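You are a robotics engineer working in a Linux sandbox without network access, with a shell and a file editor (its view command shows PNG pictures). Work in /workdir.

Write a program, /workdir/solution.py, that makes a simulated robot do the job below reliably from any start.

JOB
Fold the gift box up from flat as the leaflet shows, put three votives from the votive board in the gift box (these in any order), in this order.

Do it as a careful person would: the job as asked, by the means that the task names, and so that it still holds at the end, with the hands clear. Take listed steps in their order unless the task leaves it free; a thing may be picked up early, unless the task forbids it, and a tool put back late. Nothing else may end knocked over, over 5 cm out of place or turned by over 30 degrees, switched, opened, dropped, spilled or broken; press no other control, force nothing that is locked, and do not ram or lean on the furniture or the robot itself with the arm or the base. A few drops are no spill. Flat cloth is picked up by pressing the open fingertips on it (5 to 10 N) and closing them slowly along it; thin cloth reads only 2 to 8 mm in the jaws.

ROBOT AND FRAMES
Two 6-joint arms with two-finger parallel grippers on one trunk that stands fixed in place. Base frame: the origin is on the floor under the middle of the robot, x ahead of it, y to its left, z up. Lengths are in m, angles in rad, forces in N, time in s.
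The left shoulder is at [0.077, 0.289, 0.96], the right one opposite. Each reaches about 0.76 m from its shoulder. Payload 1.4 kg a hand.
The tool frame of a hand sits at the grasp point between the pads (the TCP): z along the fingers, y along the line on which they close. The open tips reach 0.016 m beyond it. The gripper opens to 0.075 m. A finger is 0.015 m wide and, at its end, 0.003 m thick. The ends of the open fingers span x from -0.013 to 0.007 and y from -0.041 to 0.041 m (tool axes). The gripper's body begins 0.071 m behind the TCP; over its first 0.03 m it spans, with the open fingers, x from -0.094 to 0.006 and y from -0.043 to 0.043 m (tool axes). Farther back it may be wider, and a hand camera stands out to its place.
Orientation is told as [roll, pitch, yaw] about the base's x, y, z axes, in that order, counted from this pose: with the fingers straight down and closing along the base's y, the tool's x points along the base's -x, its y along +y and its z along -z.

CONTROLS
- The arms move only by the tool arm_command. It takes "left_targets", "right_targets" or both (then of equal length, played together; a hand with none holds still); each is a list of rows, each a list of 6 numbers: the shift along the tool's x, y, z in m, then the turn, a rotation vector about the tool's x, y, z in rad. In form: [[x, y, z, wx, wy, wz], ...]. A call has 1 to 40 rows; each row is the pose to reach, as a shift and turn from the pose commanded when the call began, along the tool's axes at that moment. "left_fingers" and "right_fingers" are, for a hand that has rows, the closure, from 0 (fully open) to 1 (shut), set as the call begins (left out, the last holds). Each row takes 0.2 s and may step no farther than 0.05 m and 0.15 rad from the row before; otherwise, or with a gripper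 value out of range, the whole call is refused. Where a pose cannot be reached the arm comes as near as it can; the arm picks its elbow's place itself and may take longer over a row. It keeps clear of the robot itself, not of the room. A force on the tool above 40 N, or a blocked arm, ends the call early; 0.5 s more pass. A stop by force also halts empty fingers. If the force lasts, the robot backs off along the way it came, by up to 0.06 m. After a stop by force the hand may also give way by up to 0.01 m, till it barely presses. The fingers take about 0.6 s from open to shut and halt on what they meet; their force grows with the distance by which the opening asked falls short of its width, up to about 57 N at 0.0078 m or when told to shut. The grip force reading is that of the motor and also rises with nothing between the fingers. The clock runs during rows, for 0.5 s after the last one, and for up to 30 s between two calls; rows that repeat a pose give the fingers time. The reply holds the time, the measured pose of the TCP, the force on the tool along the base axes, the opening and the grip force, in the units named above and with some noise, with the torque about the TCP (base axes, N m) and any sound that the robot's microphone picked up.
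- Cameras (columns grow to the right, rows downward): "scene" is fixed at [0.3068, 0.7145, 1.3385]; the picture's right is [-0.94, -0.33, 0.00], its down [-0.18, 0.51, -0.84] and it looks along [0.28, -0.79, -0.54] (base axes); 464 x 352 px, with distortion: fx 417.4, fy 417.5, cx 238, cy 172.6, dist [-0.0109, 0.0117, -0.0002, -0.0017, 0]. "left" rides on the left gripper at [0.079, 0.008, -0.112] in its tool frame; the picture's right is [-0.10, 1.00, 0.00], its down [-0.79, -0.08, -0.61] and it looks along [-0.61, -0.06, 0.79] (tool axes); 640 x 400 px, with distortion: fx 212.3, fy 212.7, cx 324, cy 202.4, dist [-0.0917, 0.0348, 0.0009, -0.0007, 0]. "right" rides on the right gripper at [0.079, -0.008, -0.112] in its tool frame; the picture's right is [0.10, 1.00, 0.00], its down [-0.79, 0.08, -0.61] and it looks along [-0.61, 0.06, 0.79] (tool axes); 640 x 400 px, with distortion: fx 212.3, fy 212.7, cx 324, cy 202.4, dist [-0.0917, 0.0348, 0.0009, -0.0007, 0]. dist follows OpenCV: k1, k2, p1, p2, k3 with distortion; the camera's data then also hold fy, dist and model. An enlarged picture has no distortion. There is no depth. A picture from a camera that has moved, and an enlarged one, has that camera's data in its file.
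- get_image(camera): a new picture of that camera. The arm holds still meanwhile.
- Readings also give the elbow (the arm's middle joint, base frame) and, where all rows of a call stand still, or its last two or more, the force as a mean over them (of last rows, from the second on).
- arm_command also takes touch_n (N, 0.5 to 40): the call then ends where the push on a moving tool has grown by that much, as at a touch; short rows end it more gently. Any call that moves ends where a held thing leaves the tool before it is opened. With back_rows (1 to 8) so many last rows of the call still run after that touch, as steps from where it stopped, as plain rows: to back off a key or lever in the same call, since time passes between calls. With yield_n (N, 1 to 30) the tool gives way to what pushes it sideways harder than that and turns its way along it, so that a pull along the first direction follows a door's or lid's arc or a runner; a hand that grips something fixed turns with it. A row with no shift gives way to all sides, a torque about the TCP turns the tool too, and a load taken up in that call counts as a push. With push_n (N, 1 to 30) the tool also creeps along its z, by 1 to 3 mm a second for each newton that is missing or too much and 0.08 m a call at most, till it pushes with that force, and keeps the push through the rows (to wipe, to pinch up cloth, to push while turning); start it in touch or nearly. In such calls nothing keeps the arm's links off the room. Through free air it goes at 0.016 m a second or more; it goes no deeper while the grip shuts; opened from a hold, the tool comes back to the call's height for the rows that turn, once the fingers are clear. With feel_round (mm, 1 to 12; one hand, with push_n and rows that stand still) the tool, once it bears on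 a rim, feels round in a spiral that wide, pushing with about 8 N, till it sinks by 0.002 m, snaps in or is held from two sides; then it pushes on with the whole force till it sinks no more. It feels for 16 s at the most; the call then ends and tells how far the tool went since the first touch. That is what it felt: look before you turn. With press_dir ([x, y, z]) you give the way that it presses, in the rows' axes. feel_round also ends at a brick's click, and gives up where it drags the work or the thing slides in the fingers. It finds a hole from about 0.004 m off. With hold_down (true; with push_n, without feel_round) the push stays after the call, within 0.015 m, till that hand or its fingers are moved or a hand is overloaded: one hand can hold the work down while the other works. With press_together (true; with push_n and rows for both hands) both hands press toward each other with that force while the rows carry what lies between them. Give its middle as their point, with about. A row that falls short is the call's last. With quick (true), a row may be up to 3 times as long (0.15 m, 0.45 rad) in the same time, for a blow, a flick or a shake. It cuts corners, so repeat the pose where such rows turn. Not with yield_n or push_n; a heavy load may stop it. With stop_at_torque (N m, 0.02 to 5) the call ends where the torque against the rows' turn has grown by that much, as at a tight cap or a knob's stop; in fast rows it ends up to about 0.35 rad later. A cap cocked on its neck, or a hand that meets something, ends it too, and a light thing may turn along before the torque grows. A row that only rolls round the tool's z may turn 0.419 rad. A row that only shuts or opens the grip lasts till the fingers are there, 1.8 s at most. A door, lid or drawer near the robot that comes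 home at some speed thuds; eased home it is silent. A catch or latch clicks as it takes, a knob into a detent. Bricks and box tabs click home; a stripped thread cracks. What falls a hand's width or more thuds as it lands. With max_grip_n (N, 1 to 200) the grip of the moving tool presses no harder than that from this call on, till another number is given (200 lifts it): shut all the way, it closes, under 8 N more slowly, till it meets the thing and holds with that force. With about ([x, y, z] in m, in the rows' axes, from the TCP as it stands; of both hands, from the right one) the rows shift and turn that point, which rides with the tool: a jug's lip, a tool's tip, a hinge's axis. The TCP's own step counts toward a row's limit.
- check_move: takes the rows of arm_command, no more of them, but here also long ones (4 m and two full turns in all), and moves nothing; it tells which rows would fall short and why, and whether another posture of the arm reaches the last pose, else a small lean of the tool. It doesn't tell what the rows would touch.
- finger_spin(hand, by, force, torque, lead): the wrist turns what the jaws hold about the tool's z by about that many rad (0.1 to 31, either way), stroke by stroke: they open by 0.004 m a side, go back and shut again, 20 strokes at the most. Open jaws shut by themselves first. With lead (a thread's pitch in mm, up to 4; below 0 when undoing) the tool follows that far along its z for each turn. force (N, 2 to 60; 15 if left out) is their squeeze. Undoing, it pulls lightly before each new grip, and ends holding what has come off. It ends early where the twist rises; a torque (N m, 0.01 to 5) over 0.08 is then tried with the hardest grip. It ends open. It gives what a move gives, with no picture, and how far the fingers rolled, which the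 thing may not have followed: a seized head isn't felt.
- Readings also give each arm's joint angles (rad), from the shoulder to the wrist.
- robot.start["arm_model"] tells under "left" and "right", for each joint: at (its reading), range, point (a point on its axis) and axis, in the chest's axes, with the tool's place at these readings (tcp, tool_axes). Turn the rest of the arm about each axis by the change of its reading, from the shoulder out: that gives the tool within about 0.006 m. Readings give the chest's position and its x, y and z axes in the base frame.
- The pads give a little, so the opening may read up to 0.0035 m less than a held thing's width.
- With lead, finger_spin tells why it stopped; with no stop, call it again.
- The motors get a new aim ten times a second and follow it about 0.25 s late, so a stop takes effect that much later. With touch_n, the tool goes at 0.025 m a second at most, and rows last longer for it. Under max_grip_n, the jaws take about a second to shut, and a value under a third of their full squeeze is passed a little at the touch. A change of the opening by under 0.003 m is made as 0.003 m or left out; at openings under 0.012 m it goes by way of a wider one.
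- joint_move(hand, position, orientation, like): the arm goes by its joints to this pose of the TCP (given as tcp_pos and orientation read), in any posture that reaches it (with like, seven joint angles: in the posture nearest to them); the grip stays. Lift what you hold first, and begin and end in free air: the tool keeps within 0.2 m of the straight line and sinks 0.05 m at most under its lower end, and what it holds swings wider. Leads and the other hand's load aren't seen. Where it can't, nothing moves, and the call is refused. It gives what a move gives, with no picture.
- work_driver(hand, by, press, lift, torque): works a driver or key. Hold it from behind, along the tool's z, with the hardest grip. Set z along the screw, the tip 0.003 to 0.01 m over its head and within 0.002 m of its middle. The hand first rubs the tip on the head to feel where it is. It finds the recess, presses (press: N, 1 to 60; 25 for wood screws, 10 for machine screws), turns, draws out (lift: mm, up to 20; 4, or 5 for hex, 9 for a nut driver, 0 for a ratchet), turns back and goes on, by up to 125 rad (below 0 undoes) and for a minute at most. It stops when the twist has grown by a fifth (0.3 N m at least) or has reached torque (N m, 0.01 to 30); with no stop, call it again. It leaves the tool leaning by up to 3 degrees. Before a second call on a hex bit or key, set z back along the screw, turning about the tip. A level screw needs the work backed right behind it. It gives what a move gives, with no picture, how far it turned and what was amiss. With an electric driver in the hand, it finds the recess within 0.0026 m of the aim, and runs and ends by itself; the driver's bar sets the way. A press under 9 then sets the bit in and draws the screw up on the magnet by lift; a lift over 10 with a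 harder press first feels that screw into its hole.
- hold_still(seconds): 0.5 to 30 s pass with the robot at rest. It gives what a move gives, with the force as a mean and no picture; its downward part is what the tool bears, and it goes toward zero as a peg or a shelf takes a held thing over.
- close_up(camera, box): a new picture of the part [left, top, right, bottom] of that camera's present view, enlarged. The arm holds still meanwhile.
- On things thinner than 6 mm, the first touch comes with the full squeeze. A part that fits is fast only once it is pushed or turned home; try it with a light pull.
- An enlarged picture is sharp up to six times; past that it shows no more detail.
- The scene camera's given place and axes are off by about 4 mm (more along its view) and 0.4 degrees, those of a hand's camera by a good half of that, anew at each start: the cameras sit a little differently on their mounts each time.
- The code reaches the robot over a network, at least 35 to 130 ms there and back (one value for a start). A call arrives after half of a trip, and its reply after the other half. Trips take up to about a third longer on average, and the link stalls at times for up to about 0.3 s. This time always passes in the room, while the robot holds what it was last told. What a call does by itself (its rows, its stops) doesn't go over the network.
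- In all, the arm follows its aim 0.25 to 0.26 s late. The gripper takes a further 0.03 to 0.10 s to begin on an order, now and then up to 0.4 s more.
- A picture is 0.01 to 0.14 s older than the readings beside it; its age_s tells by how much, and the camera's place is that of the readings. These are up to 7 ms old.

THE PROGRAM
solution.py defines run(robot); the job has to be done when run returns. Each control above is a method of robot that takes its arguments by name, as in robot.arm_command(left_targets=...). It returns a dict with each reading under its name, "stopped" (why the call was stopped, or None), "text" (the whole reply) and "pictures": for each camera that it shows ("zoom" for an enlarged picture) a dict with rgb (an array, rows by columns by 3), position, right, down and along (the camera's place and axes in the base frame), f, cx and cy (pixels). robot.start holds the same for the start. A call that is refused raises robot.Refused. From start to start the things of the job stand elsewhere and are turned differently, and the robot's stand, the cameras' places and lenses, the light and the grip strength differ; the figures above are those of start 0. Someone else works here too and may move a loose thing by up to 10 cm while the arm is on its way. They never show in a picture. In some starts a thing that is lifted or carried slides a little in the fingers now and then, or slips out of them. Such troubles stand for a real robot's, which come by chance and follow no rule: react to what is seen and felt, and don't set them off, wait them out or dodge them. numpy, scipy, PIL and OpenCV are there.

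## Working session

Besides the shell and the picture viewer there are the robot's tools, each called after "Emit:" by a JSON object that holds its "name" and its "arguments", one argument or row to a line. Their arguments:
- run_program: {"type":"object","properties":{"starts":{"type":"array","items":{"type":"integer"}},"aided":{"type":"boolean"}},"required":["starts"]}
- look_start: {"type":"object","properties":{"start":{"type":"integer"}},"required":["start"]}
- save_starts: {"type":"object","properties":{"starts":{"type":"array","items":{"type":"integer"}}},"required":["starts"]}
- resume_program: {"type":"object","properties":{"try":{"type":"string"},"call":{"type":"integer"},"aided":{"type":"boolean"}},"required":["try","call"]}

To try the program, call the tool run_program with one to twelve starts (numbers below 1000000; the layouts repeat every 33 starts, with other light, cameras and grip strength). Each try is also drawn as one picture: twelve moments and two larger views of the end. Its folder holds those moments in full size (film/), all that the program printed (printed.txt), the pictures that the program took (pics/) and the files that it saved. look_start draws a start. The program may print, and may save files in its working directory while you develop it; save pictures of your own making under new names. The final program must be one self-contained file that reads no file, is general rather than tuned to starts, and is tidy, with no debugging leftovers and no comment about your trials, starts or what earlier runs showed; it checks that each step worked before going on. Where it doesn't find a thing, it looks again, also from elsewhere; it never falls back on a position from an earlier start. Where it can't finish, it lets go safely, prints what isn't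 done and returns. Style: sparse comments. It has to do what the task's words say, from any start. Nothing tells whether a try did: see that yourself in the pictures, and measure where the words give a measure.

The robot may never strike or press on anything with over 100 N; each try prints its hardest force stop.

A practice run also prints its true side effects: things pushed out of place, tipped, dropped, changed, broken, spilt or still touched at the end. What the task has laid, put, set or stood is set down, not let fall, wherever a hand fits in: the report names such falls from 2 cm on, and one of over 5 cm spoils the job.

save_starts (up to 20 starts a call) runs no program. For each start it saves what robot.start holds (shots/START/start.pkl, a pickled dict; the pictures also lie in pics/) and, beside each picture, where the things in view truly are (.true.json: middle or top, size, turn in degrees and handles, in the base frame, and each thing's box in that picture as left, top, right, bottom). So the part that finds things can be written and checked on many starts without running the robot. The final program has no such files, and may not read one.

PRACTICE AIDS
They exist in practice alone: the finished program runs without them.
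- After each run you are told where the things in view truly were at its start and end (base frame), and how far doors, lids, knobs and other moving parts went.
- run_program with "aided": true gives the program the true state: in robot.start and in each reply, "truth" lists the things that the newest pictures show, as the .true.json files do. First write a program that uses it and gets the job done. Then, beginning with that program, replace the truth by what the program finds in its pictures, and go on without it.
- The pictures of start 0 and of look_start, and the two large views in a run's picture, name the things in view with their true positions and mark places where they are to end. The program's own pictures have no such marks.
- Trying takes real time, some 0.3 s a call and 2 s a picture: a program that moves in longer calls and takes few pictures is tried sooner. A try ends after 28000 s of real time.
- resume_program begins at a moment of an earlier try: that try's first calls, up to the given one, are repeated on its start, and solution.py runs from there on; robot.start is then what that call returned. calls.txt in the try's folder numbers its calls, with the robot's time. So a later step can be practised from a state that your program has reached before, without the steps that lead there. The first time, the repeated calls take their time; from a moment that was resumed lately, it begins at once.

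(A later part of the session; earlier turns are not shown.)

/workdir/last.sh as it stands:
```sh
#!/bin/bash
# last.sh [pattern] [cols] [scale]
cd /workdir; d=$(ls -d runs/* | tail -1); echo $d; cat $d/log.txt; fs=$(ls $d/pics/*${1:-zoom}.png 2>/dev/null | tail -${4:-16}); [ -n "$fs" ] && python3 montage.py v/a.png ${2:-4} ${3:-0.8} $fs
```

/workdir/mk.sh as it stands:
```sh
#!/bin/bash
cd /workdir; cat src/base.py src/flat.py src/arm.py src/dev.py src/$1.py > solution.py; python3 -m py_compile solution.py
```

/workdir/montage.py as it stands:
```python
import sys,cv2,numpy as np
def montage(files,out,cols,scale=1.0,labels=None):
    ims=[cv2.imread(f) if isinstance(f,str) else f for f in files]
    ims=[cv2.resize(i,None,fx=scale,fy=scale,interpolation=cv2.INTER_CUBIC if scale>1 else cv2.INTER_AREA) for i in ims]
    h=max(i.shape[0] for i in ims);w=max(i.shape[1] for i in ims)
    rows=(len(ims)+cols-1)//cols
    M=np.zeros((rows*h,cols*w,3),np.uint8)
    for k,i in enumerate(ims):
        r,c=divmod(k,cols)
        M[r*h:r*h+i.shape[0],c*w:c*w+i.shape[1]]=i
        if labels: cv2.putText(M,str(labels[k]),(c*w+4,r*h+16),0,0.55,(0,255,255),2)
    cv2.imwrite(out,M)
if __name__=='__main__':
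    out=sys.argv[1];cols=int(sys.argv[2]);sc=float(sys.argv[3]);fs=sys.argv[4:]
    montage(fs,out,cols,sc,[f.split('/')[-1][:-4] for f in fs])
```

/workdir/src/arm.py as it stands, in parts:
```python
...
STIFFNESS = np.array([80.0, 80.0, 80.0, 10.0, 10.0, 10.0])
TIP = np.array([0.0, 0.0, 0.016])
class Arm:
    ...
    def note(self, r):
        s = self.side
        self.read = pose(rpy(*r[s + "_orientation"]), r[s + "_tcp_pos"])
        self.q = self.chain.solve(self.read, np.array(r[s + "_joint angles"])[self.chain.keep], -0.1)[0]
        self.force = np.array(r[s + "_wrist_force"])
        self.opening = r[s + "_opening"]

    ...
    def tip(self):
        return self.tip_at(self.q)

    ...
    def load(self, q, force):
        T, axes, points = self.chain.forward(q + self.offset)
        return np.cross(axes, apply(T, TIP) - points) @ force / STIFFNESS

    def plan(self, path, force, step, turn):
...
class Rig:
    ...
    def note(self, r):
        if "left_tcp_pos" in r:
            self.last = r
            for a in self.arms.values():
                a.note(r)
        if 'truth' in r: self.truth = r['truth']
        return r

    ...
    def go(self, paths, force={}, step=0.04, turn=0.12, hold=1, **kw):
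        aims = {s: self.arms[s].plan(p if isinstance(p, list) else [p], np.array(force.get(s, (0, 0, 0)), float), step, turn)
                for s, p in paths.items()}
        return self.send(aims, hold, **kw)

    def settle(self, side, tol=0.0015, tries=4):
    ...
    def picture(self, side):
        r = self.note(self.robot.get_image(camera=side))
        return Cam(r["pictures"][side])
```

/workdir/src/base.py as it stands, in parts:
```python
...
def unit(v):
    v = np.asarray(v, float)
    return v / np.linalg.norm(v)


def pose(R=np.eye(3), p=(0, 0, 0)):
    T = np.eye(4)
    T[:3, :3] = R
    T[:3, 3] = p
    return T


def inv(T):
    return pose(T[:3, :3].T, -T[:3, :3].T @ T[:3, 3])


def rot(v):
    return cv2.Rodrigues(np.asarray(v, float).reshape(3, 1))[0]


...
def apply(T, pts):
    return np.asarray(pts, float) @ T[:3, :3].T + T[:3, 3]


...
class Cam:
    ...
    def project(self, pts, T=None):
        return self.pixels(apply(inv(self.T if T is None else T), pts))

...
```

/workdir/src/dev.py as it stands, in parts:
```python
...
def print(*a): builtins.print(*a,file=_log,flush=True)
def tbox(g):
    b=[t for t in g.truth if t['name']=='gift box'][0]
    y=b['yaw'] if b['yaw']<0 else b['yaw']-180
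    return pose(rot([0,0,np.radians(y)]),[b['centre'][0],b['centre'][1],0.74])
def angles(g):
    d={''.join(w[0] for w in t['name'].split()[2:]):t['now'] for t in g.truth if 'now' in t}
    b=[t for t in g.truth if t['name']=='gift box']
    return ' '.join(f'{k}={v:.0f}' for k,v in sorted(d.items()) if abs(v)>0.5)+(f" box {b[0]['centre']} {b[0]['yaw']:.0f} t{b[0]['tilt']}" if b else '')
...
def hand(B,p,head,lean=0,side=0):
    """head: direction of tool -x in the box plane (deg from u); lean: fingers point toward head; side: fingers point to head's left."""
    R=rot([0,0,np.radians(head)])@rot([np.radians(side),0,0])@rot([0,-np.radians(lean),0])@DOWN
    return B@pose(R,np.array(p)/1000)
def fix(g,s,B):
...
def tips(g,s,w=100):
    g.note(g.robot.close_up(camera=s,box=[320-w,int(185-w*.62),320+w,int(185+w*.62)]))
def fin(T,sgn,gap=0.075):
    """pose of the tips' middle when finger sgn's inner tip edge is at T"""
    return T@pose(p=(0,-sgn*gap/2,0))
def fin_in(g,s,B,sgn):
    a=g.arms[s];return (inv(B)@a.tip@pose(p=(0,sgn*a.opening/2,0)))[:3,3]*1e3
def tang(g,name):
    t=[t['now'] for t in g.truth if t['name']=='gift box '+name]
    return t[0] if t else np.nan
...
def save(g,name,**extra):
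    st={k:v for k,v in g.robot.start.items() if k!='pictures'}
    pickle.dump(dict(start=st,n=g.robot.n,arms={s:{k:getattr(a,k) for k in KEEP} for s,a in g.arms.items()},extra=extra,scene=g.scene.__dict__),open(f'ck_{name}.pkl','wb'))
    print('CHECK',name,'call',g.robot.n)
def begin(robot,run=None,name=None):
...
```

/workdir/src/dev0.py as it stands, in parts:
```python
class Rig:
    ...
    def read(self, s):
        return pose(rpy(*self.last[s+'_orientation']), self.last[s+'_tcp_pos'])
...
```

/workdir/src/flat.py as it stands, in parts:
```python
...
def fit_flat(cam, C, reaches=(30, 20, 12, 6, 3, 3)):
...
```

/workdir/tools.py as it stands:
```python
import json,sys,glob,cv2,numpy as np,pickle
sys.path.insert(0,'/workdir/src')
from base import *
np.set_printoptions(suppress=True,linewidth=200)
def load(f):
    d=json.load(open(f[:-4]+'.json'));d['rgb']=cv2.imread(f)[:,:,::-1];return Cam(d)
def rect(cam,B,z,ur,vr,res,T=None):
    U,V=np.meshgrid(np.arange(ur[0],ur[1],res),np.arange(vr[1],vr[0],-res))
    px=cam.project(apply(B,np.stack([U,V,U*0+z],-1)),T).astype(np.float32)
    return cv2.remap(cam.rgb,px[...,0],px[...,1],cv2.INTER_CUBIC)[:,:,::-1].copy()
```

```bash
cd /workdir; cat layout.py | head -60; ls v | head -50; cat runs/027_start21/log.txt | cut -c1-220; cat runs/026_start21/log.txt | cut -c1-200 | head -40
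```

```text
from tools import *
from montage import montage
ims=[]
for i in range(33):
    th={}
    for c in ['scene','left','right']:
        for t in json.load(open(f'shots/{i}/pics/000_{c}.true.json'))['things']: th[t['name']]=t
    c=load(f'shots/{i}/pics/000_left.png')
    B=pose(rot([0,0,-np.pi/2]),[0,0,0.74])
    im=rect(c,B,0,(-.75,.45),(.1,.85),0.004)
    for x in (.3,.4,.5,.6,.7):
        y=int((.85-x)/.004);cv2.line(im,(0,y),(8,y),(0,0,255))
    cv2.line(im,(0,int(.55/.004)),(300,int(.55/.004)),(0,0,255));cv2.line(im,(187,0),(187,200),(0,0,255))
    ims.append(im)
montage(ims,'v/a.png',6,1,list(range(33)))
a.png
b.png
s0.png
sc0.png
sc1.png
sc2.png
fix left 146 0.11 [-11.5  -5.6   1.2] [-1.1 -0.3  3.8 -3.8 -0.3 -1.6]
above [-60.4 -46.5   8.1] [ -60.5 -116.9  -17.5] al 20.0 w 75.0 0.1 ANG 0.1 [-1.  0. -1.] -0.0  box [0.413, 0.051, 0.742] -88 t0
down [-61.2 -46.5   1. ] [ -61.3 -116.7  -25.3] al 20.5 w 75.0 0.1 ANG 0.1 [-0.  0.  3.] -0.01  box [0.414, 0.05, 0.741] -88 t0
press [-73.  -58.   -1.1] [ -74.2 -128.4  -26.9] al 20.1 w 75.0 0.9 ANG 0.1 [ 0. -3.  9.] 0.38  box [0.414, 0.05, 0.742] -88 t0
shut [-72.2 -58.2  -3. ] [ -72.6 -110.3  -21. ] al 19.1 w 55.2 18.0 ANG 0.4 [-5. -0. 16.] 0.55  box [0.414, 0.051, 0.742] -88 t0
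CHECK shut call 51
15 [-70.5 -57.8  -2.7] [ -71.4 -110.8  -17.5] al 15.6 w 55.0 3.8 ANG 4.6 [1. 1. 4.] 0.35 fw=5 box [0.414, 0.051, 0.741] -87 t0
10 [-70.5 -58.2  -4. ] [ -70.7 -112.2  -14.3] al 10.8 w 55.0 4.6 ANG 8.5 [-1.  1.  9.] 0.48 fw=8 box [0.414, 0.05, 0.741] -87 t0
5 [-69.7 -57.5  -4.7] [ -69.9 -112.4  -10.6] al 6.1 w 55.2 5.1 ANG 12.6 [-2.  1.  8.] 0.51 fw=13 box [0.414, 0.05, 0.741] -87 t0
0 [-69.9 -56.4  -5.9] [ -70.9 -111.6   -7. ] al 1.2 w 55.2 6.4 ANG 16.6 [-2.  2.  8.] 0.51 fw=17 box [0.415, 0.05, 0.741] -86 t0
-5 [-69.5 -55.8  -6.3] [ -70.8 -110.9   -2.8] al -3.6 w 55.2 5.6 ANG 20.4 [-2.  1.  7.] 0.47 fw=20 box [0.417, 0.05, 0.741] -85 t0
-10 [-68.6 -56.5  -7. ] [ -69.7 -110.7    1.2] al -8.5 w 54.8 3.3 ANG 21.1 [-2.  1.  8.] 0.4 fw=21 box [0.421, 0.05, 0.741] -84 t0
-15 [-67.3 -58.4  -7.5] [ -68.1 -100.8    2.9] al -13.8 w 43.6 0.1 ANG 6.1 [-2.  2.  6.] 0.18 fw=6 box [0.424, 0.05, 0.742] -83 t0
-20 [-67.9 -56.4  -8.2] [-68.3 -86.    1.7] al -18.5 w 31.2 0.0 ANG 6.1 [-3.  2.  6.] 0.03 fw=6 box [0.422, 0.049, 0.742] -82 t0
-25 [-66.6 -58.7  -8.6] [-66.7 -71.2  -3.2] al -23.2 w 13.6 0.1 ANG 6.1 [-2.  1.  6.] 0.1 fw=6 box [0.421, 0.049, 0.741] -82 t0
back [-64.9 -65.7  -6.3] [-64.9 -65.7  -6.3] al -5.2 w 0.0 0.4 ANG 5.9 [ 3. -1.  7.] -0.03 fw=6 box [0.419, 0.048, 0.743] -82 t2
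open [-64.7 -60.4  -4.7] [ -64.9 -135.     2.1] al -5.2 w 75.0 0.0 ANG 5.3 [ 1. -1.  1.] 0.03 fw=5 box [0.421, 0.049, 0.741] -82 t0
10s [-65.1 -59.9  -4.8] [ -65.1 -134.6    2. ] al -5.2 w 75.0 0.1 ANG 5.3 [ 1. -1.  1.] 0.07 fw=5 box [0.421, 0.049, 0.741] -82 t0
10s [-65.1 -59.9  -4.8] [ -65.1 -134.6    2. ] al -5.2 w 75.0 0.0 ANG 5.3 [ 1. -1.  1.] 0.04 fw=5 box [0.421, 0.049, 0.741] -82 t0
fix left 187 0.12 [-2.   0.3 -4.1] [-0.3  0.5  0.1 -0.3  0.   0.6]
--- 12 15 12 0.05 -48
fix left 154 0.1 [ 0.2  2.5 -1.1] [-0.6  0.8 -0.2 -0.6 -0.4  0.5]
above [-59.6 -47.3   8.6] [ -59.9 -122.1    4.2] w 75.0 0.2 ANG -0.0 [-0.  0.  1.]  box [0.488, 0.06, 0.741] -88 t0
press [-60.4 -49.5   0.3] [ -60.8 -124.2   -3.4] w 74.8 0.1 ANG -0.0 [ 5. -2. 12.]  box [0.488, 0.06, 0.741] -88 t0
shut [-62.  -54.9  -1.8] [ -62.4 -109.9   -4.3] w 55.0 6.7 ANG -0.0 [-1. -0. 13.]  box [0.487, 0.061, 0.742] -88 t0
rolled [-61.5 -52.7  -2.2] [ -61.4 -101.6    5.6] w 49.6 0.1 ANG 0.0 [-4. -0. 14.]  box [0.49, 0.061, 0.742] -88 t0
open [-59.3 -52.2  -0.4] [ -59.3 -125.6   11.6] w 74.4 0.2 ANG 0.0 [ 2. -0.  5.]  box [0.491, 0.061, 0.742] -88 t0
up [-59.7 -55.9  26. ] [ -59.5 -129.4   38.6] w 74.6 0.1 ANG 0.0 [ 0.  1. -1.]  box [0.491, 0.061, 0.741] -88 t0
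--- 12 15 30 0.12 -48
fix left 138 0.09 [-1.9 -0.  -0.4] [-1.   1.  -0.4 -0.1 -0.6 -0.3]
above [-59.1 -48.8   7.8] [ -58.9 -123.3    4. ] w 74.6 0.1 ANG 0.0 [-1.  1.  0.]  box [0.491, 0.061, 0.741] -88 t0
press [-59.2 -51.9  -0.3] [ -59.  -126.    -3.6] w 74.2 0.1 ANG 0.0 [ 4. -2. 14.]  box [0.491, 0.061, 0.741] -88 t0
shut [-60.6 -58.   -2.5] [ -61.  -109.6   -4.4] w 51.6 10.4 ANG 0.2 [-3. -2. 15.]  box [0.49, 0.061, 0.742] -88 t0
rolled [-59.6 -44.8  -4.1] [-59.2 -89.2  17.2] w 49.2 0.2 ANG 0.0 [-5.  1. 13.]  box [0.502, 0.06, 0.742] -88 t0
open [-56.8 -47.3  -1.7] [ -57.4 -114.1   31.8] w 74.8 0.1 ANG 0.0 [ 4. -2.  7.]  box [0.502, 0.06, 0.742] -88 t0
up [-57.1 -49.9  22.4] [ -57.7 -116.6   56.8] w 75.0 0.0 ANG 0.0 [ 0. -0. -2.]  box [0.502, 0.06, 0.741] -88 t0
--- 20 15 30 0.12 -48
fix left 139 0.08 [ 0.  -0.2 -0.5] [-0.9  1.  -0.2 -0.3 -0.6 -0.3]
above [-59.  -48.1   6.9] [ -58.7 -123.     3. ] w 75.0 0.1 ANG 0.0 [-0.  0. -1.]  box [0.502, 0.06, 0.741] -88 t0
press [-59.2 -50.6  -1. ] [ -59.1 -125.3   -4.5] w 74.8 0.0 ANG 0.0 [ 2. -1. 11.]  box [0.502, 0.06, 0.741] -88 t0
shut [-60.8 -54.6  -3.1] [ -61.  -109.7   -4.9] w 55.2 14.1 ANG 0.2 [-4. -0. 18.]  box [0.501, 0.06, 0.742] -88 t0
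rolled [-59.4 -39.7  -4.4] [-59.8 -83.9  15.2] w 48.4 0.1 ANG 0.1 [-6.  1. 13.]  box [0.514, 0.055, 0.742] -91 t0
  TEXT stopped in row 2 (left hand): the force on the tool passed its limit at 40 N (the readings are from after the stop); the commanded pose is now the measured one
STOP stopped in row 2 (left hand): the force on the tool passed its limit at 40 N (the readings are from after the stop); the commanded pose is now the measured one
open [-59.3 -39.8  -0.9] [ -59.3 -103.9   31. ] w 71.6 0.0 ANG 0.1 [ 1.  0. -0.]  box [0.515, 0.055, 0.741] -91 t0
up [-57.7 -41.5  20.6] [ -57.8 -101.7   47.7] w 66.0 0.0 ANG 0.1 [ 5. -1. -1.]  box [0.515, 0.055, 0.741] -91 t0
--- 12 15 35 0.3 -48
fix left 137 0.08 [1.4 0.1 0.2] [-0.8  1.1 -0.4 -0.3 -0.6  0.1]
above [-60.1 -48.2   7.1] [ -60.5 -123.1    3.6] w 75.0 0.0 ANG 0.1 [-1.  1. -1.]  box [0.515, 0.055, 0.741] -91 t0
press [-57.1 -44.9   0.5] [ -57.4 -119.5   -4.7] w 74.8 0.1 ANG 0.1 [ 4. -1. 16.]  box [0.515, 0.055, 0.741] -91 t0
shut [-59.6 -52.5  -3.6] [ -59.9 -110.5   -5.8] w 58.0 11.5 ANG -0.0 [-4.  0. 18.]  box [0.513, 0.055, 0.742] -91 t0
REACH left 0.0078 [ 23.  71.  43.  84.  70. -69.]
rolled [-56.8 -23.5  -4.2] [-57.4 -70.1  10.8] w 49.0 0.1 ANG 0.7 [-6.  0. 13.] fw=1 box [0.536, 0.051, 0.742] -93 t0
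REACH left 0.007 [ 23.  69.  45.  84.  70. -68.]
open [-55.1 -25.2  -1.3] [-56.3 -95.5  24.2] w 74.8 0.0 ANG 0.7 [ 5. -3.  6.] fw=1 box [0.537, 0.051, 0.742] -93 t0
up [-57.8 -20.4  13.8] [-58.9 -91.3  38.2] w 75.0 0.1 ANG 0.7 [ 0. -1. -1.] fw=1 box [0.537, 0.051, 0.741] -93 t0
--- 8 10 35 0.12 -48
fix left 105 0.08 [ 0.  -1.6 -5.1] [-0.4  0.1  2.9 -4.2  0.1  0.2]
above [-60.  -47.7   6.4] [ -60.3 -122.6    2.7] w 75.0 0.1 ANG 0.7 [-0.  0. -2.] fw=1 box [0.537, 0.051, 0.741] -93 t0
```

```bash
cd /workdir; cat tools.py | head -50; python3 - <<'E'
import json,pickle,numpy as np
for i in range(33):
    th=[]
    for c in ['scene','left','right']:
        th+=json.load(open(f'shots/{i}/pics/000_{c}.true.json'))['things']
    d={t['name']:t for t in th if not t['name'].startswith('gift box ')}
    print(i,' | '.join(f"{k[:7]} {v['centre'][0]:.2f} {v['centre'][1]:.2f} {v['yaw']:.0f}" for k,v in sorted(d.items()) if k!='votive' and 'centre' in v))
E
```

```text
import json,sys,glob,cv2,numpy as np,pickle
sys.path.insert(0,'/workdir/src')
from base import *
np.set_printoptions(suppress=True,linewidth=200)
def load(f):
    d=json.load(open(f[:-4]+'.json'));d['rgb']=cv2.imread(f)[:,:,::-1];return Cam(d)
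def rect(cam,B,z,ur,vr,res,T=None):
    U,V=np.meshgrid(np.arange(ur[0],ur[1],res),np.arange(vr[1],vr[0],-res))
    px=cam.project(apply(B,np.stack([U,V,U*0+z],-1)),T).astype(np.float32)
    return cv2.remap(cam.rgb,px[...,0],px[...,1],cv2.INTER_CUBIC)[:,:,::-1].copy()
0 gift bo 0.52 0.10 -117 | votive  0.61 -0.20 -80
1 gift bo 0.45 0.14 -74
2 gift bo 0.39 0.19 -65 | votive  0.36 -0.19 -4
3 gift bo 0.45 0.12 -102 | votive  0.45 -0.17 99
4 gift bo 0.42 0.12 -110
5 gift bo 0.50 0.30 82
6 gift bo 0.52 0.26 -68
7 gift bo 0.50 0.25 -104
8 gift bo 0.49 0.16 121
9 gift bo 0.53 0.20 -86
10 gift bo 0.51 0.08 -71
11 gift bo 0.47 0.25 -111
12 gift bo 0.44 0.19 -88
13 gift bo 0.46 0.24 -81 | votive  0.48 -0.06 -96
14 gift bo 0.50 0.07 -88
15 gift bo 0.49 0.19 -62 | votive  0.51 -0.18 -131
16 gift bo 0.50 0.13 -63
17 gift bo 0.44 0.12 -111
18 gift bo 0.53 0.19 -69 | votive  0.57 -0.19 -157
19 gift bo 0.47 0.12 80
20 gift bo 0.42 0.12 75 | votive  0.56 -0.22 -96
21 gift bo 0.49 0.06 -88
22 gift bo 0.50 0.07 -107 | votive  0.50 -0.24 96
23 gift bo 0.43 0.02 -105 | votive  0.43 -0.26 -85
24 gift bo 0.38 0.12 -118 | votive  0.42 -0.19 81
25 gift bo 0.47 0.14 -114
26 gift bo 0.46 0.02 124 | votive  0.54 -0.29 -78
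27 gift bo 0.37 0.21 -72
28 gift bo 0.52 0.17 122 | votive  0.61 -0.12 -81
29 gift bo 0.50 0.16 -84
30 gift bo 0.42 0.19 -118
31 gift bo 0.50 0.14 104 | votive  0.56 -0.17 -92
32 gift bo 0.44 0.15 -109
```

```bash
cd /workdir; python3 layout.py; python3 -c "
import cv2;print(cv2.imread('v/a.png').shape)"
```

```text
(1128, 1800, 3)
```

View /workdir/v/a.png

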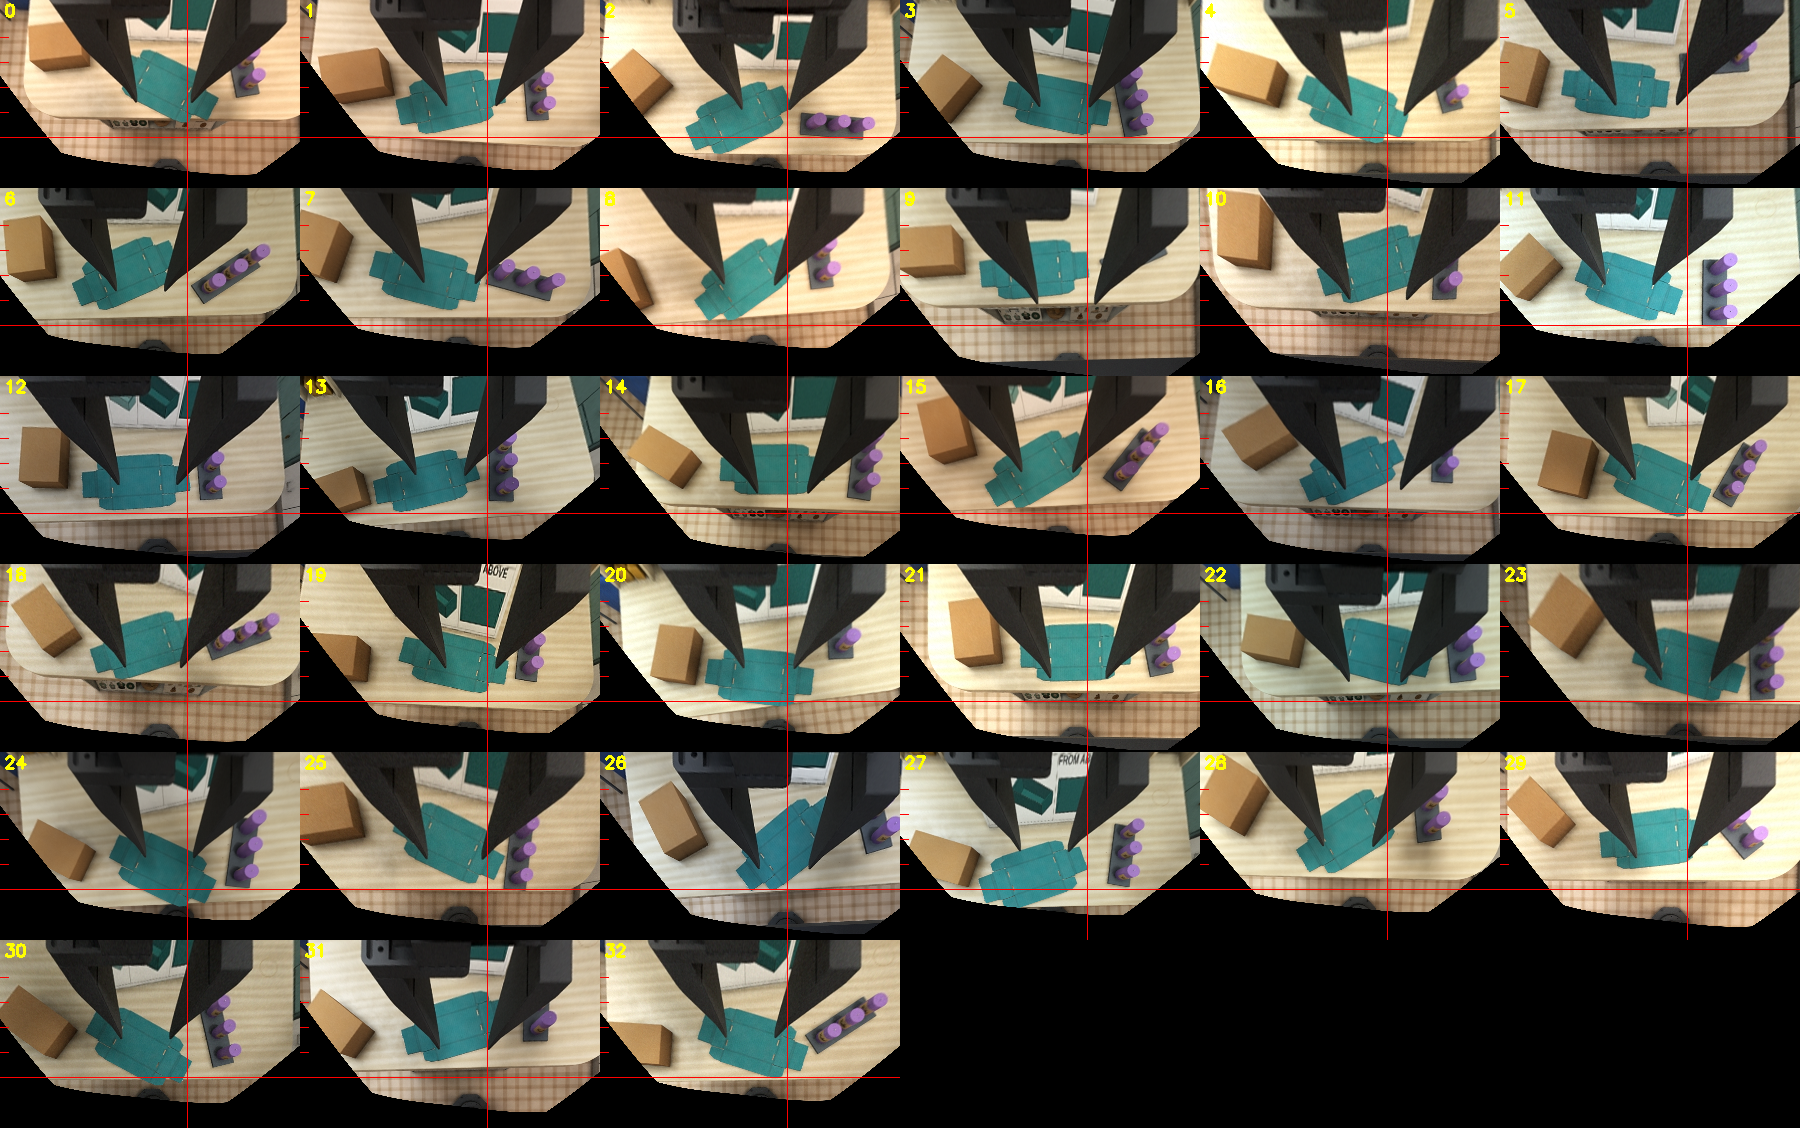

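```bash
cd /workdir; python3 - <<'E'
s=open('src/arm.py').read()
s=s.replace("""        return np.cross(axes, apply(T, TIP) - points) @ force / STIFFNESS
""","""        at = TIP + (force[3:] if len(force) > 3 else 0)
        return np.cross(axes, apply(T, at) - points) @ force[:3] / STIFFNESS
""")
open('src/arm.py','w').write(s)
E
cat > src/e15.py <<'E'
def run(robot):
    g=begin(robot);B=tbox(g);robot=g.robot
    L,R='left','right';Z=np.array([0,0,1.])
    g.go({L:hand(B,(-60,0,90),40,25)},fingers={L:0});fix(g,L,B)
    def rep(t):
        T=inv(B)@g.arms[L].tip
        print(t,fin_in(g,L,B,1).round(1),fin_in(g,L,B,-1).round(1),'al',round(np.degrees(np.arcsin(T[2,1])),1),'w',round(g.arms[L].opening*1e3,1),g.last['left_grip_force'],'ANG',tang(g,'front wall'),(B[:3,:3].T@g.arms[L].force).round(),angles(g))
    u=-50
    for N,F,H,roll,turn,vb in ((10,16,3,25,.14,-40),(14,20,5,25,.14,-40),(7,16,3,25,.3,-40)):
        print('---',N,F,H,roll,turn,vb)
        B=tbox(g);V=B[:3,1]
        def P(v,z,al,w): return fin(hand(B,(u,v,z),0,5,al),1,w/1000)
        def W(F,H,share): return {L:np.r_[-Z*F+V*H,0,(share-0.5)*g.arms[L].opening,0]}
        g.go({L:P(vb,30,3,75)},fingers={L:0});fix(g,L,B)
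        g.go({L:P(vb,8,3,75)},step=0.005);g.settle(L,0.001);rep('above')
        g.go({L:P(vb,-1,3,75)},step=0.003);zb=fin_in(g,L,B,1)[2];rep('down')
        g.go({L:P(vb,zb,3,75)},force=W(F,0,.8));rep('press')
        w=109.4+vb
        g.go({L:P(vb,zb,3,w)},force=W(F,1,.8),fingers={L:1},max_grip_n=5,hold=4);rep('shut');w=g.arms[L].opening*1e3
        tips(g,L,120)
        vb=fin_in(g,L,B,1)[1]
        g.go({L:P(vb,zb,0,w)},force=W(F,2,1.1),hold=0);rep('pre')
        g.go({L:P(vb,zb,-roll,w)},force=W(F,H,1.15),turn=turn,step=0.1,hold=0,max_grip_n=N,fingers={L:1},**({'quick':True} if turn>.15 else {}));rep('rolled')
        tips(g,L,120)
        w=g.arms[L].opening*1e3;vb=fin_in(g,L,B,1)[1]
        g.go({L:P(vb,zb+10,-roll,w)},hold=0);
        g.go({L:P(vb,zb+10,-5,75)},fingers={L:0},hold=2);rep('open')
        g.go({L:pose(p=(0,0,.03))@g.arms[L].tip},step=0.01);rep('up')
        if tang(g,'front wall')>3: save(g,'bent');break
    g.picture(L)
E
./mk.sh e15
```

```text
(no output)
```

Emit:
{"name": "run_program", "arguments": {
  "starts": [12],
  "aided": true
}}

```text
start 12: the program ran to its end; ended at 41 s after 33 calls; force stops 0; side effects: none; picture: runs/028_start12/film.png
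truly, at the start (base frame, m): gift box middle [0.442, 0.194, 0.741], turned -88.0 degrees; votive middle [0.404, -0.104, 0.769], turned -88.0 degrees; gift box inside top [0.446, 0.194, 0.743], turned -88.0 degrees; votive middle [0.578, -0.098, 0.769], turned -88.0 degrees; votive middle [0.491, -0.101, 0.769], turned -88.0 degrees; gift box front wall middle [0.359, 0.191, 0.741], turned to -0.0 degrees (shut 90.0, open 0.0); gift box right front ear middle [0.365, 0.066, 0.741], turned to -0.0 degrees (shut 90.0, open 0.0); gift box left front ear middle [0.355, 0.315, 0.741], turned to -0.0 degrees (shut 90.0, open 0.0); gift box right outer wall middle [0.447, 0.064, 0.741], turned to 0.0 degrees (shut 90.0, open 0.0); gift box right wall top middle [0.449, 0.034, 0.741], turned to -0.0 degrees (shut 90.0, open 0.0); gift box left outer wall middle [0.436, 0.324, 0.741], turned to 0.0 degrees (shut 90.0, open 0.0); gift box right inner wall middle [0.45, 0.005, 0.741], turned to -0.0 degrees (shut 90.0, open 0.0); gift box left wall top middle [0.435, 0.354, 0.741], turned to -0.0 degrees (shut 90.0, open 0.0); gift box back wall middle [0.525, 0.198, 0.741], turned to -0.0 degrees (shut 90.0, open 0.0); gift box left inner wall middle [0.434, 0.383, 0.741], turned to -0.0 degrees (shut 90.0, open 0.0); gift box right back ear middle [0.529, 0.073, 0.741], turned to -0.0 degrees (shut 90.0, open 0.0)
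truly, at the end (base frame, m): gift box middle [0.441, 0.194, 0.741], turned -87.0 degrees; votive middle [0.404, -0.104, 0.769], turned -88.0 degrees; gift box inside top [0.445, 0.195, 0.743], turned -87.0 degrees; votive middle [0.578, -0.098, 0.769], turned -88.0 degrees; votive middle [0.491, -0.101, 0.769], turned -88.0 degrees; gift box front wall middle [0.358, 0.191, 0.746], turned to 9.3 degrees (shut 90.0, open 0.0); gift box left front ear middle [0.354, 0.315, 0.746], turned to 0.0 degrees (shut 90.0, open 0.0); gift box left outer wall middle [0.435, 0.324, 0.742], turned to 0.0 degrees (shut 90.0, open 0.0); gift box left wall top middle [0.433, 0.354, 0.742], turned to -0.0 degrees (shut 90.0, open 0.0); gift box left inner wall middle [0.432, 0.383, 0.742], turned to -0.0 degrees (shut 90.0, open 0.0); gift box right front ear middle [0.365, 0.066, 0.746], turned to 0.0 degrees (shut 90.0, open 0.0); gift box back wall middle [0.524, 0.198, 0.742], turned to 0.0 degrees (shut 90.0, open 0.0); gift box left back ear middle [0.517, 0.323, 0.742], turned to 0.1 degrees (shut 90.0, open 0.0); gift box right outer wall middle [0.447, 0.065, 0.742], turned to 0.2 degrees (shut 90.0, open 0.0); gift box right wall top middle [0.448, 0.035, 0.742], turned to -0.0 degrees (shut 90.0, open 0.0); gift box right back ear middle [0.528, 0.074, 0.742], turned to 0.0 degrees (shut 90.0, open 0.0)
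truly, parts that move: gift box front wall turns from 90 (shut) to 0 (open) degrees: -0 at the start, -0 to 9.3 on the way, 9.3 at the end; gift box right front ear turns from 90 (shut) to 0 (open) degrees: -0 at the start, -0 to -0 on the way, 0 at the end; gift box left front ear turns from 90 (shut) to 0 (open) degrees: -0 at the start, -0 to -0 on the way, 0 at the end; gift box right outer wall turns from 90 (shut) to 0 (open) degrees: 0 at the start, 0 to 0.2 on the way, 0.2 at the end; gift box right wall top turns from 90 (shut) to 0 (open) degrees: -0 at the start, -0 to -0 on the way, -0 at the end; gift box left outer wall turns from 90 (shut) to 0 (open) degrees: 0 at the start, 0 to 0 on the way, 0 at the end; gift box right inner wall turns from 90 (shut) to 0 (open) degrees: -0 at the start, -0 to -0 on the way, -0 at the end; gift box left wall top turns from 90 (shut) to 0 (open) degrees: -0 at the start, -0 to -0 on the way, -0 at the end
```

```bash
cd /workdir; ./last.sh zoom 3 0.7 6
```

```text
runs/028_start12
fix left 178 0.1 [5.1 1.4 3.1] [ 0.8 -1.9  2.4 -3.  -0.1 -1.3]
--- 10 16 3 25 0.14 -40
fix left 129 0.07 [-1.3  0.2 -0.9] [ 0.2 -1.3  1.7 -2.2 -0.7 -1.7]
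above [-50.2 -39.5   8.1] [ -49.6 -114.3    4.2] al 3.0 w 74.9 0.0 ANG -0.0 [-1. -2.  1.]  box [0.442, 0.194, 0.741] -88 t0
down [-50.2 -38.8   4.7] [ -49.6 -113.6    0.8] al 3.0 w 74.9 0.0 ANG -0.0 [-0.  1.  7.]  box [0.442, 0.194, 0.741] -88 t0
press [-50.4 -41.8   4. ] [ -49.8 -116.4    0.8] al 2.5 w 74.6 0.0 ANG -0.0 [ 1.  3. 11.]  box [0.442, 0.194, 0.741] -88 t0
shut [-49.7 -48.6   2.3] [ -49.6 -112.4    0.9] al 1.3 w 63.8 9.8 ANG 0.3 [ 1. -4. 18.]  box [0.441, 0.194, 0.742] -88 t0
pre [-49.5 -52.7   2.3] [ -49.5 -111.7    2.7] al -0.3 w 59.0 7.4 ANG 2.1 [ 1. -2. 14.] fw=2 box [0.442, 0.194, 0.741] -88 t0
rolled [-48.3 -50.    4.9] [-48.7 -84.3  19.2] al -22.7 w 37.2 0.1 ANG 0.1 [-0. -5. 15.]  box [0.442, 0.194, 0.742] -88 t0
open [-50.  -52.3  12.5] [ -49.8 -126.9   19.3] al -5.2 w 74.9 0.0 ANG 0.1 [ 1.  2. -1.]  box [0.44, 0.195, 0.741] -87 t0
up [-51.5 -54.9  40.1] [ -51.3 -129.4   47.7] al -5.8 w 74.9 0.2 ANG 0.1 [-1.  1. -1.]  box [0.44, 0.195, 0.741] -87 t0
--- 14 20 5 25 0.14 -40
fix left 130 0.07 [-0.1 -1.5 -0.3] [ 0.3 -1.3  1.8 -2.1 -0.6 -1. ]
above [-49.4 -40.3   7.3] [ -50.  -115.1    3.3] al 3.1 w 74.9 0.1 ANG 0.1 [-1. -2.  0.]  box [0.44, 0.195, 0.741] -87 t0
down [-49.5 -40.8   4.2] [ -50.  -115.6    0.5] al 2.9 w 74.9 0.0 ANG 0.1 [-0.  1.  8.]  box [0.44, 0.195, 0.741] -87 t0
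press [-49.5 -44.3   3.3] [ -50.6 -118.8    0.6] al 2.1 w 74.6 0.1 ANG 0.1 [-0.  3. 14.]  box [0.44, 0.195, 0.741] -87 t0
shut [-51.1 -49.1   1.5] [ -51.7 -113.4    0.4] al 1.0 w 64.3 8.4 ANG 0.5 [-0. -5. 22.]  box [0.44, 0.195, 0.741] -87 t0
pre [-51.1 -49.5   1.4] [ -51.7 -113.8    1.5] al -0.1 w 64.3 8.5 ANG 1.8 [ 0. -3. 20.] fw=2 box [0.44, 0.195, 0.741] -87 t0
rolled [-49.2 -59.1   4.5] [-49.5 -81.7  14.4] al -23.4 w 24.7 0.0 ANG 9.3 [ 0. -3. 16.] fw=9 box [0.44, 0.194, 0.742] -87 t0
open [-50.8 -60.7  13. ] [ -50.6 -135.3   19.8] al -5.2 w 74.9 0.0 ANG 9.3 [ 0.  2. -1.] fw=9 box [0.441, 0.194, 0.741] -87 t0
up [-52.2 -62.8  41.2] [ -51.8 -137.3   48.7] al -5.7 w 74.9 0.1 ANG 9.3 [-0.  1. -1.] fw=9 box [0.441, 0.194, 0.741] -87 t0
CHECK bent call 32
```

View /workdir/v/a.png

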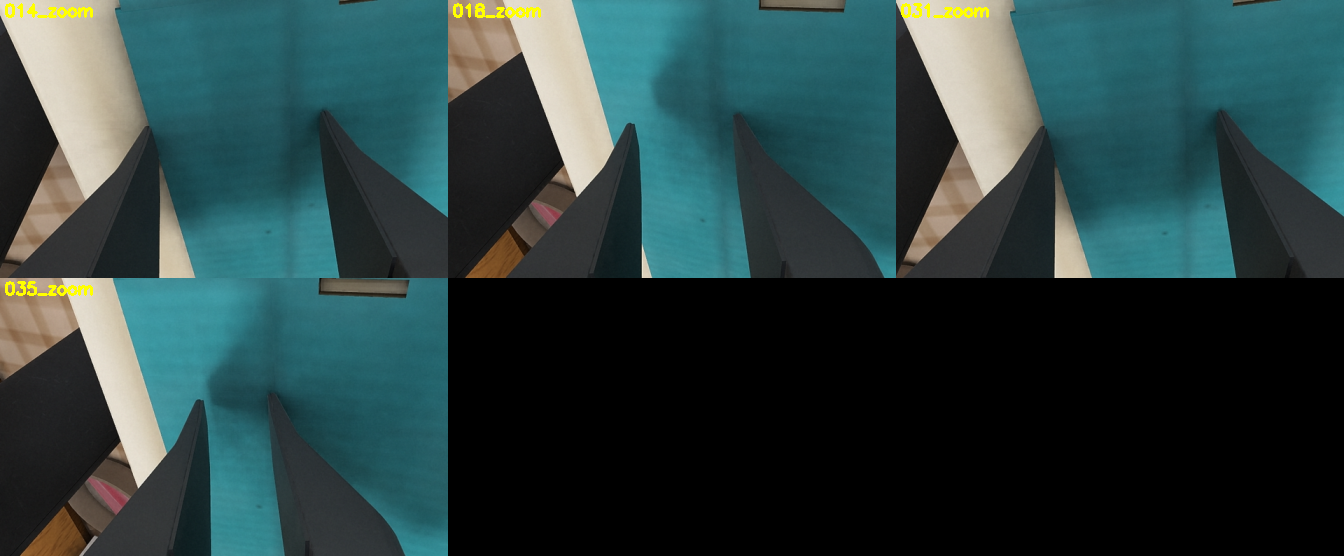

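```bash
cd /workdir; cat >> src/dev.py <<'E'
def seen(g,s,B):
    """finger tips in the box frame as the camera has them"""
    a=g.arms[s];c=g.picture(s);X=inv(a.read)@c.T
    C,n,e=fit_flat(c,inv(a.tip@pose(p=-TIP)@X)@B,(8,4,3))
    T=inv(C)@inv(X)@pose(p=TIP);w=a.opening/2
    print('    seen',n,(apply(T,(0,w,0))*1e3).round(1),(apply(T,(0,-w,0))*1e3).round(1),round(np.degrees(np.arcsin(T[2,1])),1))
E
cat > src/e16.py <<'E'
def run(robot):
    g=begin(robot,'028','bent');B=tbox(g);robot=g.robot
    L,R='left','right';Z=np.array([0,0,1.])
    def rep(t):
        T=inv(B)@g.arms[L].tip
        print(t,fin_in(g,L,B,1).round(1),fin_in(g,L,B,-1).round(1),'al',round(np.degrees(np.arcsin(T[2,1])),1),'w',round(g.arms[L].opening*1e3,1),g.last['left_grip_force'],'ANG',tang(g,'front wall'),(B[:3,:3].T@g.arms[L].force).round(),angles(g))
    u=-50;V=B[:3,1]
    def P(v,z,al,w): return fin(hand(B,(u,v,z),0,5,al),1,w/1000)
    def W(F,H,share): return {L:np.r_[-Z*F+V*H,0,(share-0.5)*g.arms[L].opening,0]}
    vb=-42;F=20
    g.go({L:P(vb,30,3,75)},fingers={L:0})
    g.go({L:P(vb,8,3,75)},step=0.005);g.settle(L,0.001);rep('above');seen(g,L,B)
    g.go({L:P(vb,0,3,75)},step=0.003);zb=fin_in(g,L,B,1)[2];rep('down');seen(g,L,B)
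    g.go({L:P(vb,zb,3,75)},force=W(F,0,.9));rep('press');seen(g,L,B)
    for k in range(3):
        th=np.radians(tang(g,'front wall'));B=tbox(g);vb=fin_in(g,L,B,1)[1]
        w=56.5+vb+53*np.cos(th)+1
        g.go({L:P(vb,zb,3,w)},force=W(F,3,.9),fingers={L:1},max_grip_n=7,hold=5);rep('shut');w=g.arms[L].opening*1e3
        vb=fin_in(g,L,B,1)[1]
        g.go({L:P(vb,zb,-25,w-3)},force=W(F,6,1.1),turn=.1,step=0.1,hold=0,max_grip_n=11,fingers={L:1});B=tbox(g);rep('rolled')
        tips(g,L,160)
        w=g.arms[L].opening*1e3;vb=fin_in(g,L,B,1)[1]
        if w<20: break
        g.go({L:P(vb,zb,-5,w)},force=W(F,2,1),turn=.1,max_grip_n=1,fingers={L:1},hold=0);B=tbox(g);rep('back')
        w=min(75,g.arms[L].opening*1e3+8)
        g.go({L:P(vb,zb,3,w)},force=W(F,0,1),fingers={L:1-w/75},hold=1);B=tbox(g);rep('back2')
    save(g,'up',zb=zb)
    g.picture(L)
E
./mk.sh e16
```

```text
(no output)
```

Emit:
{"name": "resume_program", "arguments": {
  "try": "028_start12",
  "call": 32,
  "aided": true
}}

```text
start 12: the program ran to its end; ended at 69 s after 24 calls; force stops 0; side effects: fair box front is still touched; picture: runs/029_start12/film.png
truly, at the start (base frame, m): gift box middle [0.442, 0.194, 0.741], turned -88.0 degrees; votive middle [0.404, -0.104, 0.769], turned -88.0 degrees; gift box inside top [0.446, 0.194, 0.743], turned -88.0 degrees; votive middle [0.578, -0.098, 0.769], turned -88.0 degrees; votive middle [0.491, -0.101, 0.769], turned -88.0 degrees; gift box front wall middle [0.359, 0.191, 0.741], turned to -0.0 degrees (shut 90.0, open 0.0); gift box right front ear middle [0.365, 0.066, 0.741], turned to -0.0 degrees (shut 90.0, open 0.0); gift box left front ear middle [0.355, 0.315, 0.741], turned to -0.0 degrees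 (shut 90.0, open 0.0); gift box right outer wall middle [0.447, 0.064, 0.741], turned to 0.0 degrees (shut 90.0, open 0.0); gift box right wall top middle [0.449, 0.034, 0.741], turned to -0.0 degrees (shut 90.0, open 0.0); gift box left outer wall middle [0.436, 0.324, 0.741], turned to 0.0 degrees (shut 90.0, open 0.0); gift box right inner wall middle [0.45, 0.005, 0.741], turned to -0.0 degrees (shut 90.0, open 0.0); gift box left wall top middle [0.435, 0.354, 0.741], turned to -0.0 degrees (shut 90.0, open 0.0); gift box back wall middle [0.525, 0.198, 0.741], turned to -0.0 degrees (shut 90.0, open 0.0); gift box left inner wall middle [0.434, 0.383, 0.741], turned to -0.0 degrees (shut 90.0, open 0.0); gift box right back ear middle [0.529, 0.073, 0.741], turned to -0.0 degrees (shut 90.0, open 0.0)
truly, at the end (base frame, m): gift box middle [0.545, 0.195, 0.741], turned -88.0 degrees; votive middle [0.404, -0.104, 0.769], turned -88.0 degrees; gift box inside top [0.549, 0.195, 0.743], turned -88.0 degrees; votive middle [0.578, -0.098, 0.769], turned -88.0 degrees; votive middle [0.491, -0.101, 0.769], turned -88.0 degrees; gift box front wall middle [0.462, 0.192, 0.748], turned to 15.0 degrees (shut 90.0, open 0.0); gift box left front ear middle [0.459, 0.317, 0.748], turned to 0.0 degrees (shut 90.0, open 0.0); gift box left outer wall middle [0.539, 0.325, 0.742], turned to 0.8 degrees (shut 90.0, open 0.0); gift box left wall top middle [0.538, 0.355, 0.742], turned to -0.0 degrees (shut 90.0, open 0.0); gift box left inner wall middle [0.537, 0.384, 0.743], turned to -0.0 degrees (shut 90.0, open 0.0); gift box right front ear middle [0.469, 0.067, 0.748], turned to 0.0 degrees (shut 90.0, open 0.0); gift box back wall middle [0.628, 0.199, 0.742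], turned to 0.0 degrees (shut 90.0, open 0.0); gift box left back ear middle [0.621, 0.323, 0.742], turned to 0.1 degrees (shut 90.0, open 0.0); gift box right outer wall middle [0.55, 0.065, 0.742], turned to 0.6 degrees (shut 90.0, open 0.0); gift box right wall top middle [0.551, 0.036, 0.742], turned to -0.0 degrees (shut 90.0, open 0.0); gift box right back ear middle [0.631, 0.074, 0.742], turned to 0.0 degrees (shut 90.0, open 0.0)
truly, parts that move: gift box front wall turns from 90 (shut) to 0 (open) degrees: -0 at the start, -0 to 39.7 on the way, 15 at the end; gift box right front ear turns from 90 (shut) to 0 (open) degrees: -0 at the start, -0 to -0 on the way, 0 at the end; gift box left front ear turns from 90 (shut) to 0 (open) degrees: -0 at the start, -0 to -0 on the way, 0 at the end; gift box right outer wall turns from 90 (shut) to 0 (open) degrees: 0 at the start, 0 to 1.2 on the way, 0.6 at the end; gift box right wall top turns from 90 (shut) to 0 (open) degrees: -0 at the start, -0 to -0 on the way, -0 at the end; gift box left outer wall turns from 90 (shut) to 0 (open) degrees: 0 at the start, 0 to 1.2 on the way, 0.8 at the end; gift box right inner wall turns from 90 (shut) to 0 (open) degrees: -0 at the start, -0 to -0 on the way, -0 at the end; gift box left wall top turns from 90 (shut) to 0 (open) degrees: -0 at the start, -0 to -0 on the way, -0 at the end
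```

```bash
cd /workdir; ./last.sh zoom 3 0.7 3
```

```text
runs/029_start12
above [-49.7 -42.8   8.3] [ -49.8 -117.6    4.4] al 3.0 w 74.9 0.1 ANG 9.3 [-1. -1.  1.] fw=9 box [0.441, 0.194, 0.741] -87 t0
    seen 110 [-48.9 -42.5   3.2] [ -49.  -117.1   -3.5] 5.2
down [-49.6 -42.2   5. ] [ -49.5 -117.     0.9] al 3.1 w 74.9 0.1 ANG 9.3 [-0.  0.  8.] fw=9 box [0.441, 0.194, 0.741] -87 t0
    seen 108 [-48.6 -41.5  -0.1] [ -48.4 -116.    -7.3] 5.5
press [-50.2 -46.    3.6] [ -50.  -120.4    0.7] al 2.3 w 74.4 0.0 ANG 9.3 [-0.  3. 13.] fw=9 box [0.441, 0.194, 0.741] -87 t0
    seen 103 [-65.5 -38.7   6.3] [ -65.2 -113.     3.7] 2.0
shut [-50.5 -51.6   1.7] [ -50.2 -113.3    0.1] al 1.5 w 61.7 10.0 ANG 9.3 [ 0. -2. 20.] fw=9 box [0.439, 0.195, 0.742] -87 t0
rolled [-48.1 -49.    4. ] [ -48.  -100.5   27.1] al -24.1 w 56.4 7.7 ANG 39.7 [ 0. -8. 21.] fw=40 box [0.44, 0.195, 0.741] -87 t0
back [-48.9 -61.3   3.1] [ -49.3 -110.7    8.6] al -6.4 w 49.7 1.3 ANG 15.6 [ 0. -2. 18.] fw=16 box [0.442, 0.194, 0.742] -87 t0
back2 [-49.6 -62.9   1.8] [ -49.8 -120.5    1.1] al 0.7 w 57.6 0.1 ANG 14.0 [ 1.  0. 18.] fw=14 low=1 row=1 box [0.442, 0.194, 0.748] -87 t7
shut [-48.6 -64.5   2.5] [ -48.8 -111.9    0.1] al 2.9 w 47.5 7.5 ANG 13.9 [-0. -1. 15.] fw=14 low=1 row=1 box [0.441, 0.194, 0.743] -88 t1
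rolled [-47.5 -61.1   4.6] [ -47.8 -106.3   14.8] al -12.8 w 46.3 14.6 ANG 28.8 [ 1. -5. 21.] fw=29 low=1 row=1 box [0.496, 0.194, 0.742] -88 t0
back [-47.5 -63.7   4.2] [ -47.7 -109.6    8.7] al -5.5 w 46.1 4.1 ANG 21.5 [ 0. -1. 18.] fw=22 low=1 row=1 box [0.496, 0.194, 0.742] -88 t0
back2 [-47.9 -66.1   1.2] [ -48.4 -119.9   -0.5] al 1.8 w 53.8 0.1 ANG 14.3 [ 0.  4. 18.] fw=14 low=1 row=1 box [0.495, 0.194, 0.742] -88 t0
shut [-48.  -67.1   2.9] [ -48.  -113.4    0.4] al 3.0 w 46.3 6.0 ANG 14.2 [ 1. -2. 17.] fw=14 low=1 row=1 box [0.493, 0.195, 0.742] -87 t1
rolled [-47.  -59.9   5. ] [ -47.9 -104.5   15. ] al -12.6 w 45.8 8.2 ANG 29.5 [-0. -6. 20.] fw=30 low=1 row=1 box [0.545, 0.195, 0.742] -88 t0
back [-47.2 -62.4   4.2] [ -47.9 -108.     8.2] al -5.0 w 45.8 5.5 ANG 21.7 [ 0. -3. 18.] fw=22 low=1 row=1 box [0.545, 0.195, 0.742] -88 t0
back2 [-46.8 -65.4   1.5] [ -47.5 -118.9   -0.2] al 1.8 w 53.5 0.1 ANG 15.0 [ 1.  4. 19.] fw=15 low=1 row=1 box [0.545, 0.195, 0.741] -88 t0
CHECK up call 55
```

```bash
cd /workdir
cat > src/e17.py <<'E'
def run(robot):
    g=begin(robot);robot=g.robot
    L,R='left','right'
    W=np.eye(4)
    p=np.array([340,60,900.])
    def look(target,pos,up):
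        z=unit(target-pos);x=unit(np.cross(z,up));y=np.cross(z,x)
        return pose(np.c_[x,y,z],pos)
    c=g.picture(R);X=inv(g.arms[R].tip)@c.T
    out=[]
    g.go({R:hand(W,(330,-220,900),-90,0)})
    for head in (0,-90,-45,90):
        for f in (0,1):
            if head==-45 and f==1: continue
            g.go({L:hand(W,p,head,0)},fingers={L:f},hold=3)
            if not out:
                g.go({R:hand(W,(330,-110,840),90,35)@pose(rot([0,0,0]))} if 0 else {R:[hand(W,(330,-220,900),0,0),hand(W,(340,-80,900),90,70)]})
            c=g.picture(R);x,y=c.project(apply(g.arms[L].tip,(-.02,0,-.06)));print(head,f,x,y)
            x=np.clip(x,130,510);y=np.clip(y,90,310)
            r=g.note(robot.close_up(camera=R,box=[int(x-120),int(y-85),int(x+120),int(y+85)]))
            out.append((head,f,g.arms[L].tip,r['pictures']['zoom']))
    pickle.dump(out,open('hands.pkl','wb'))
E
./mk.sh e17
```

```text
(no output)
```

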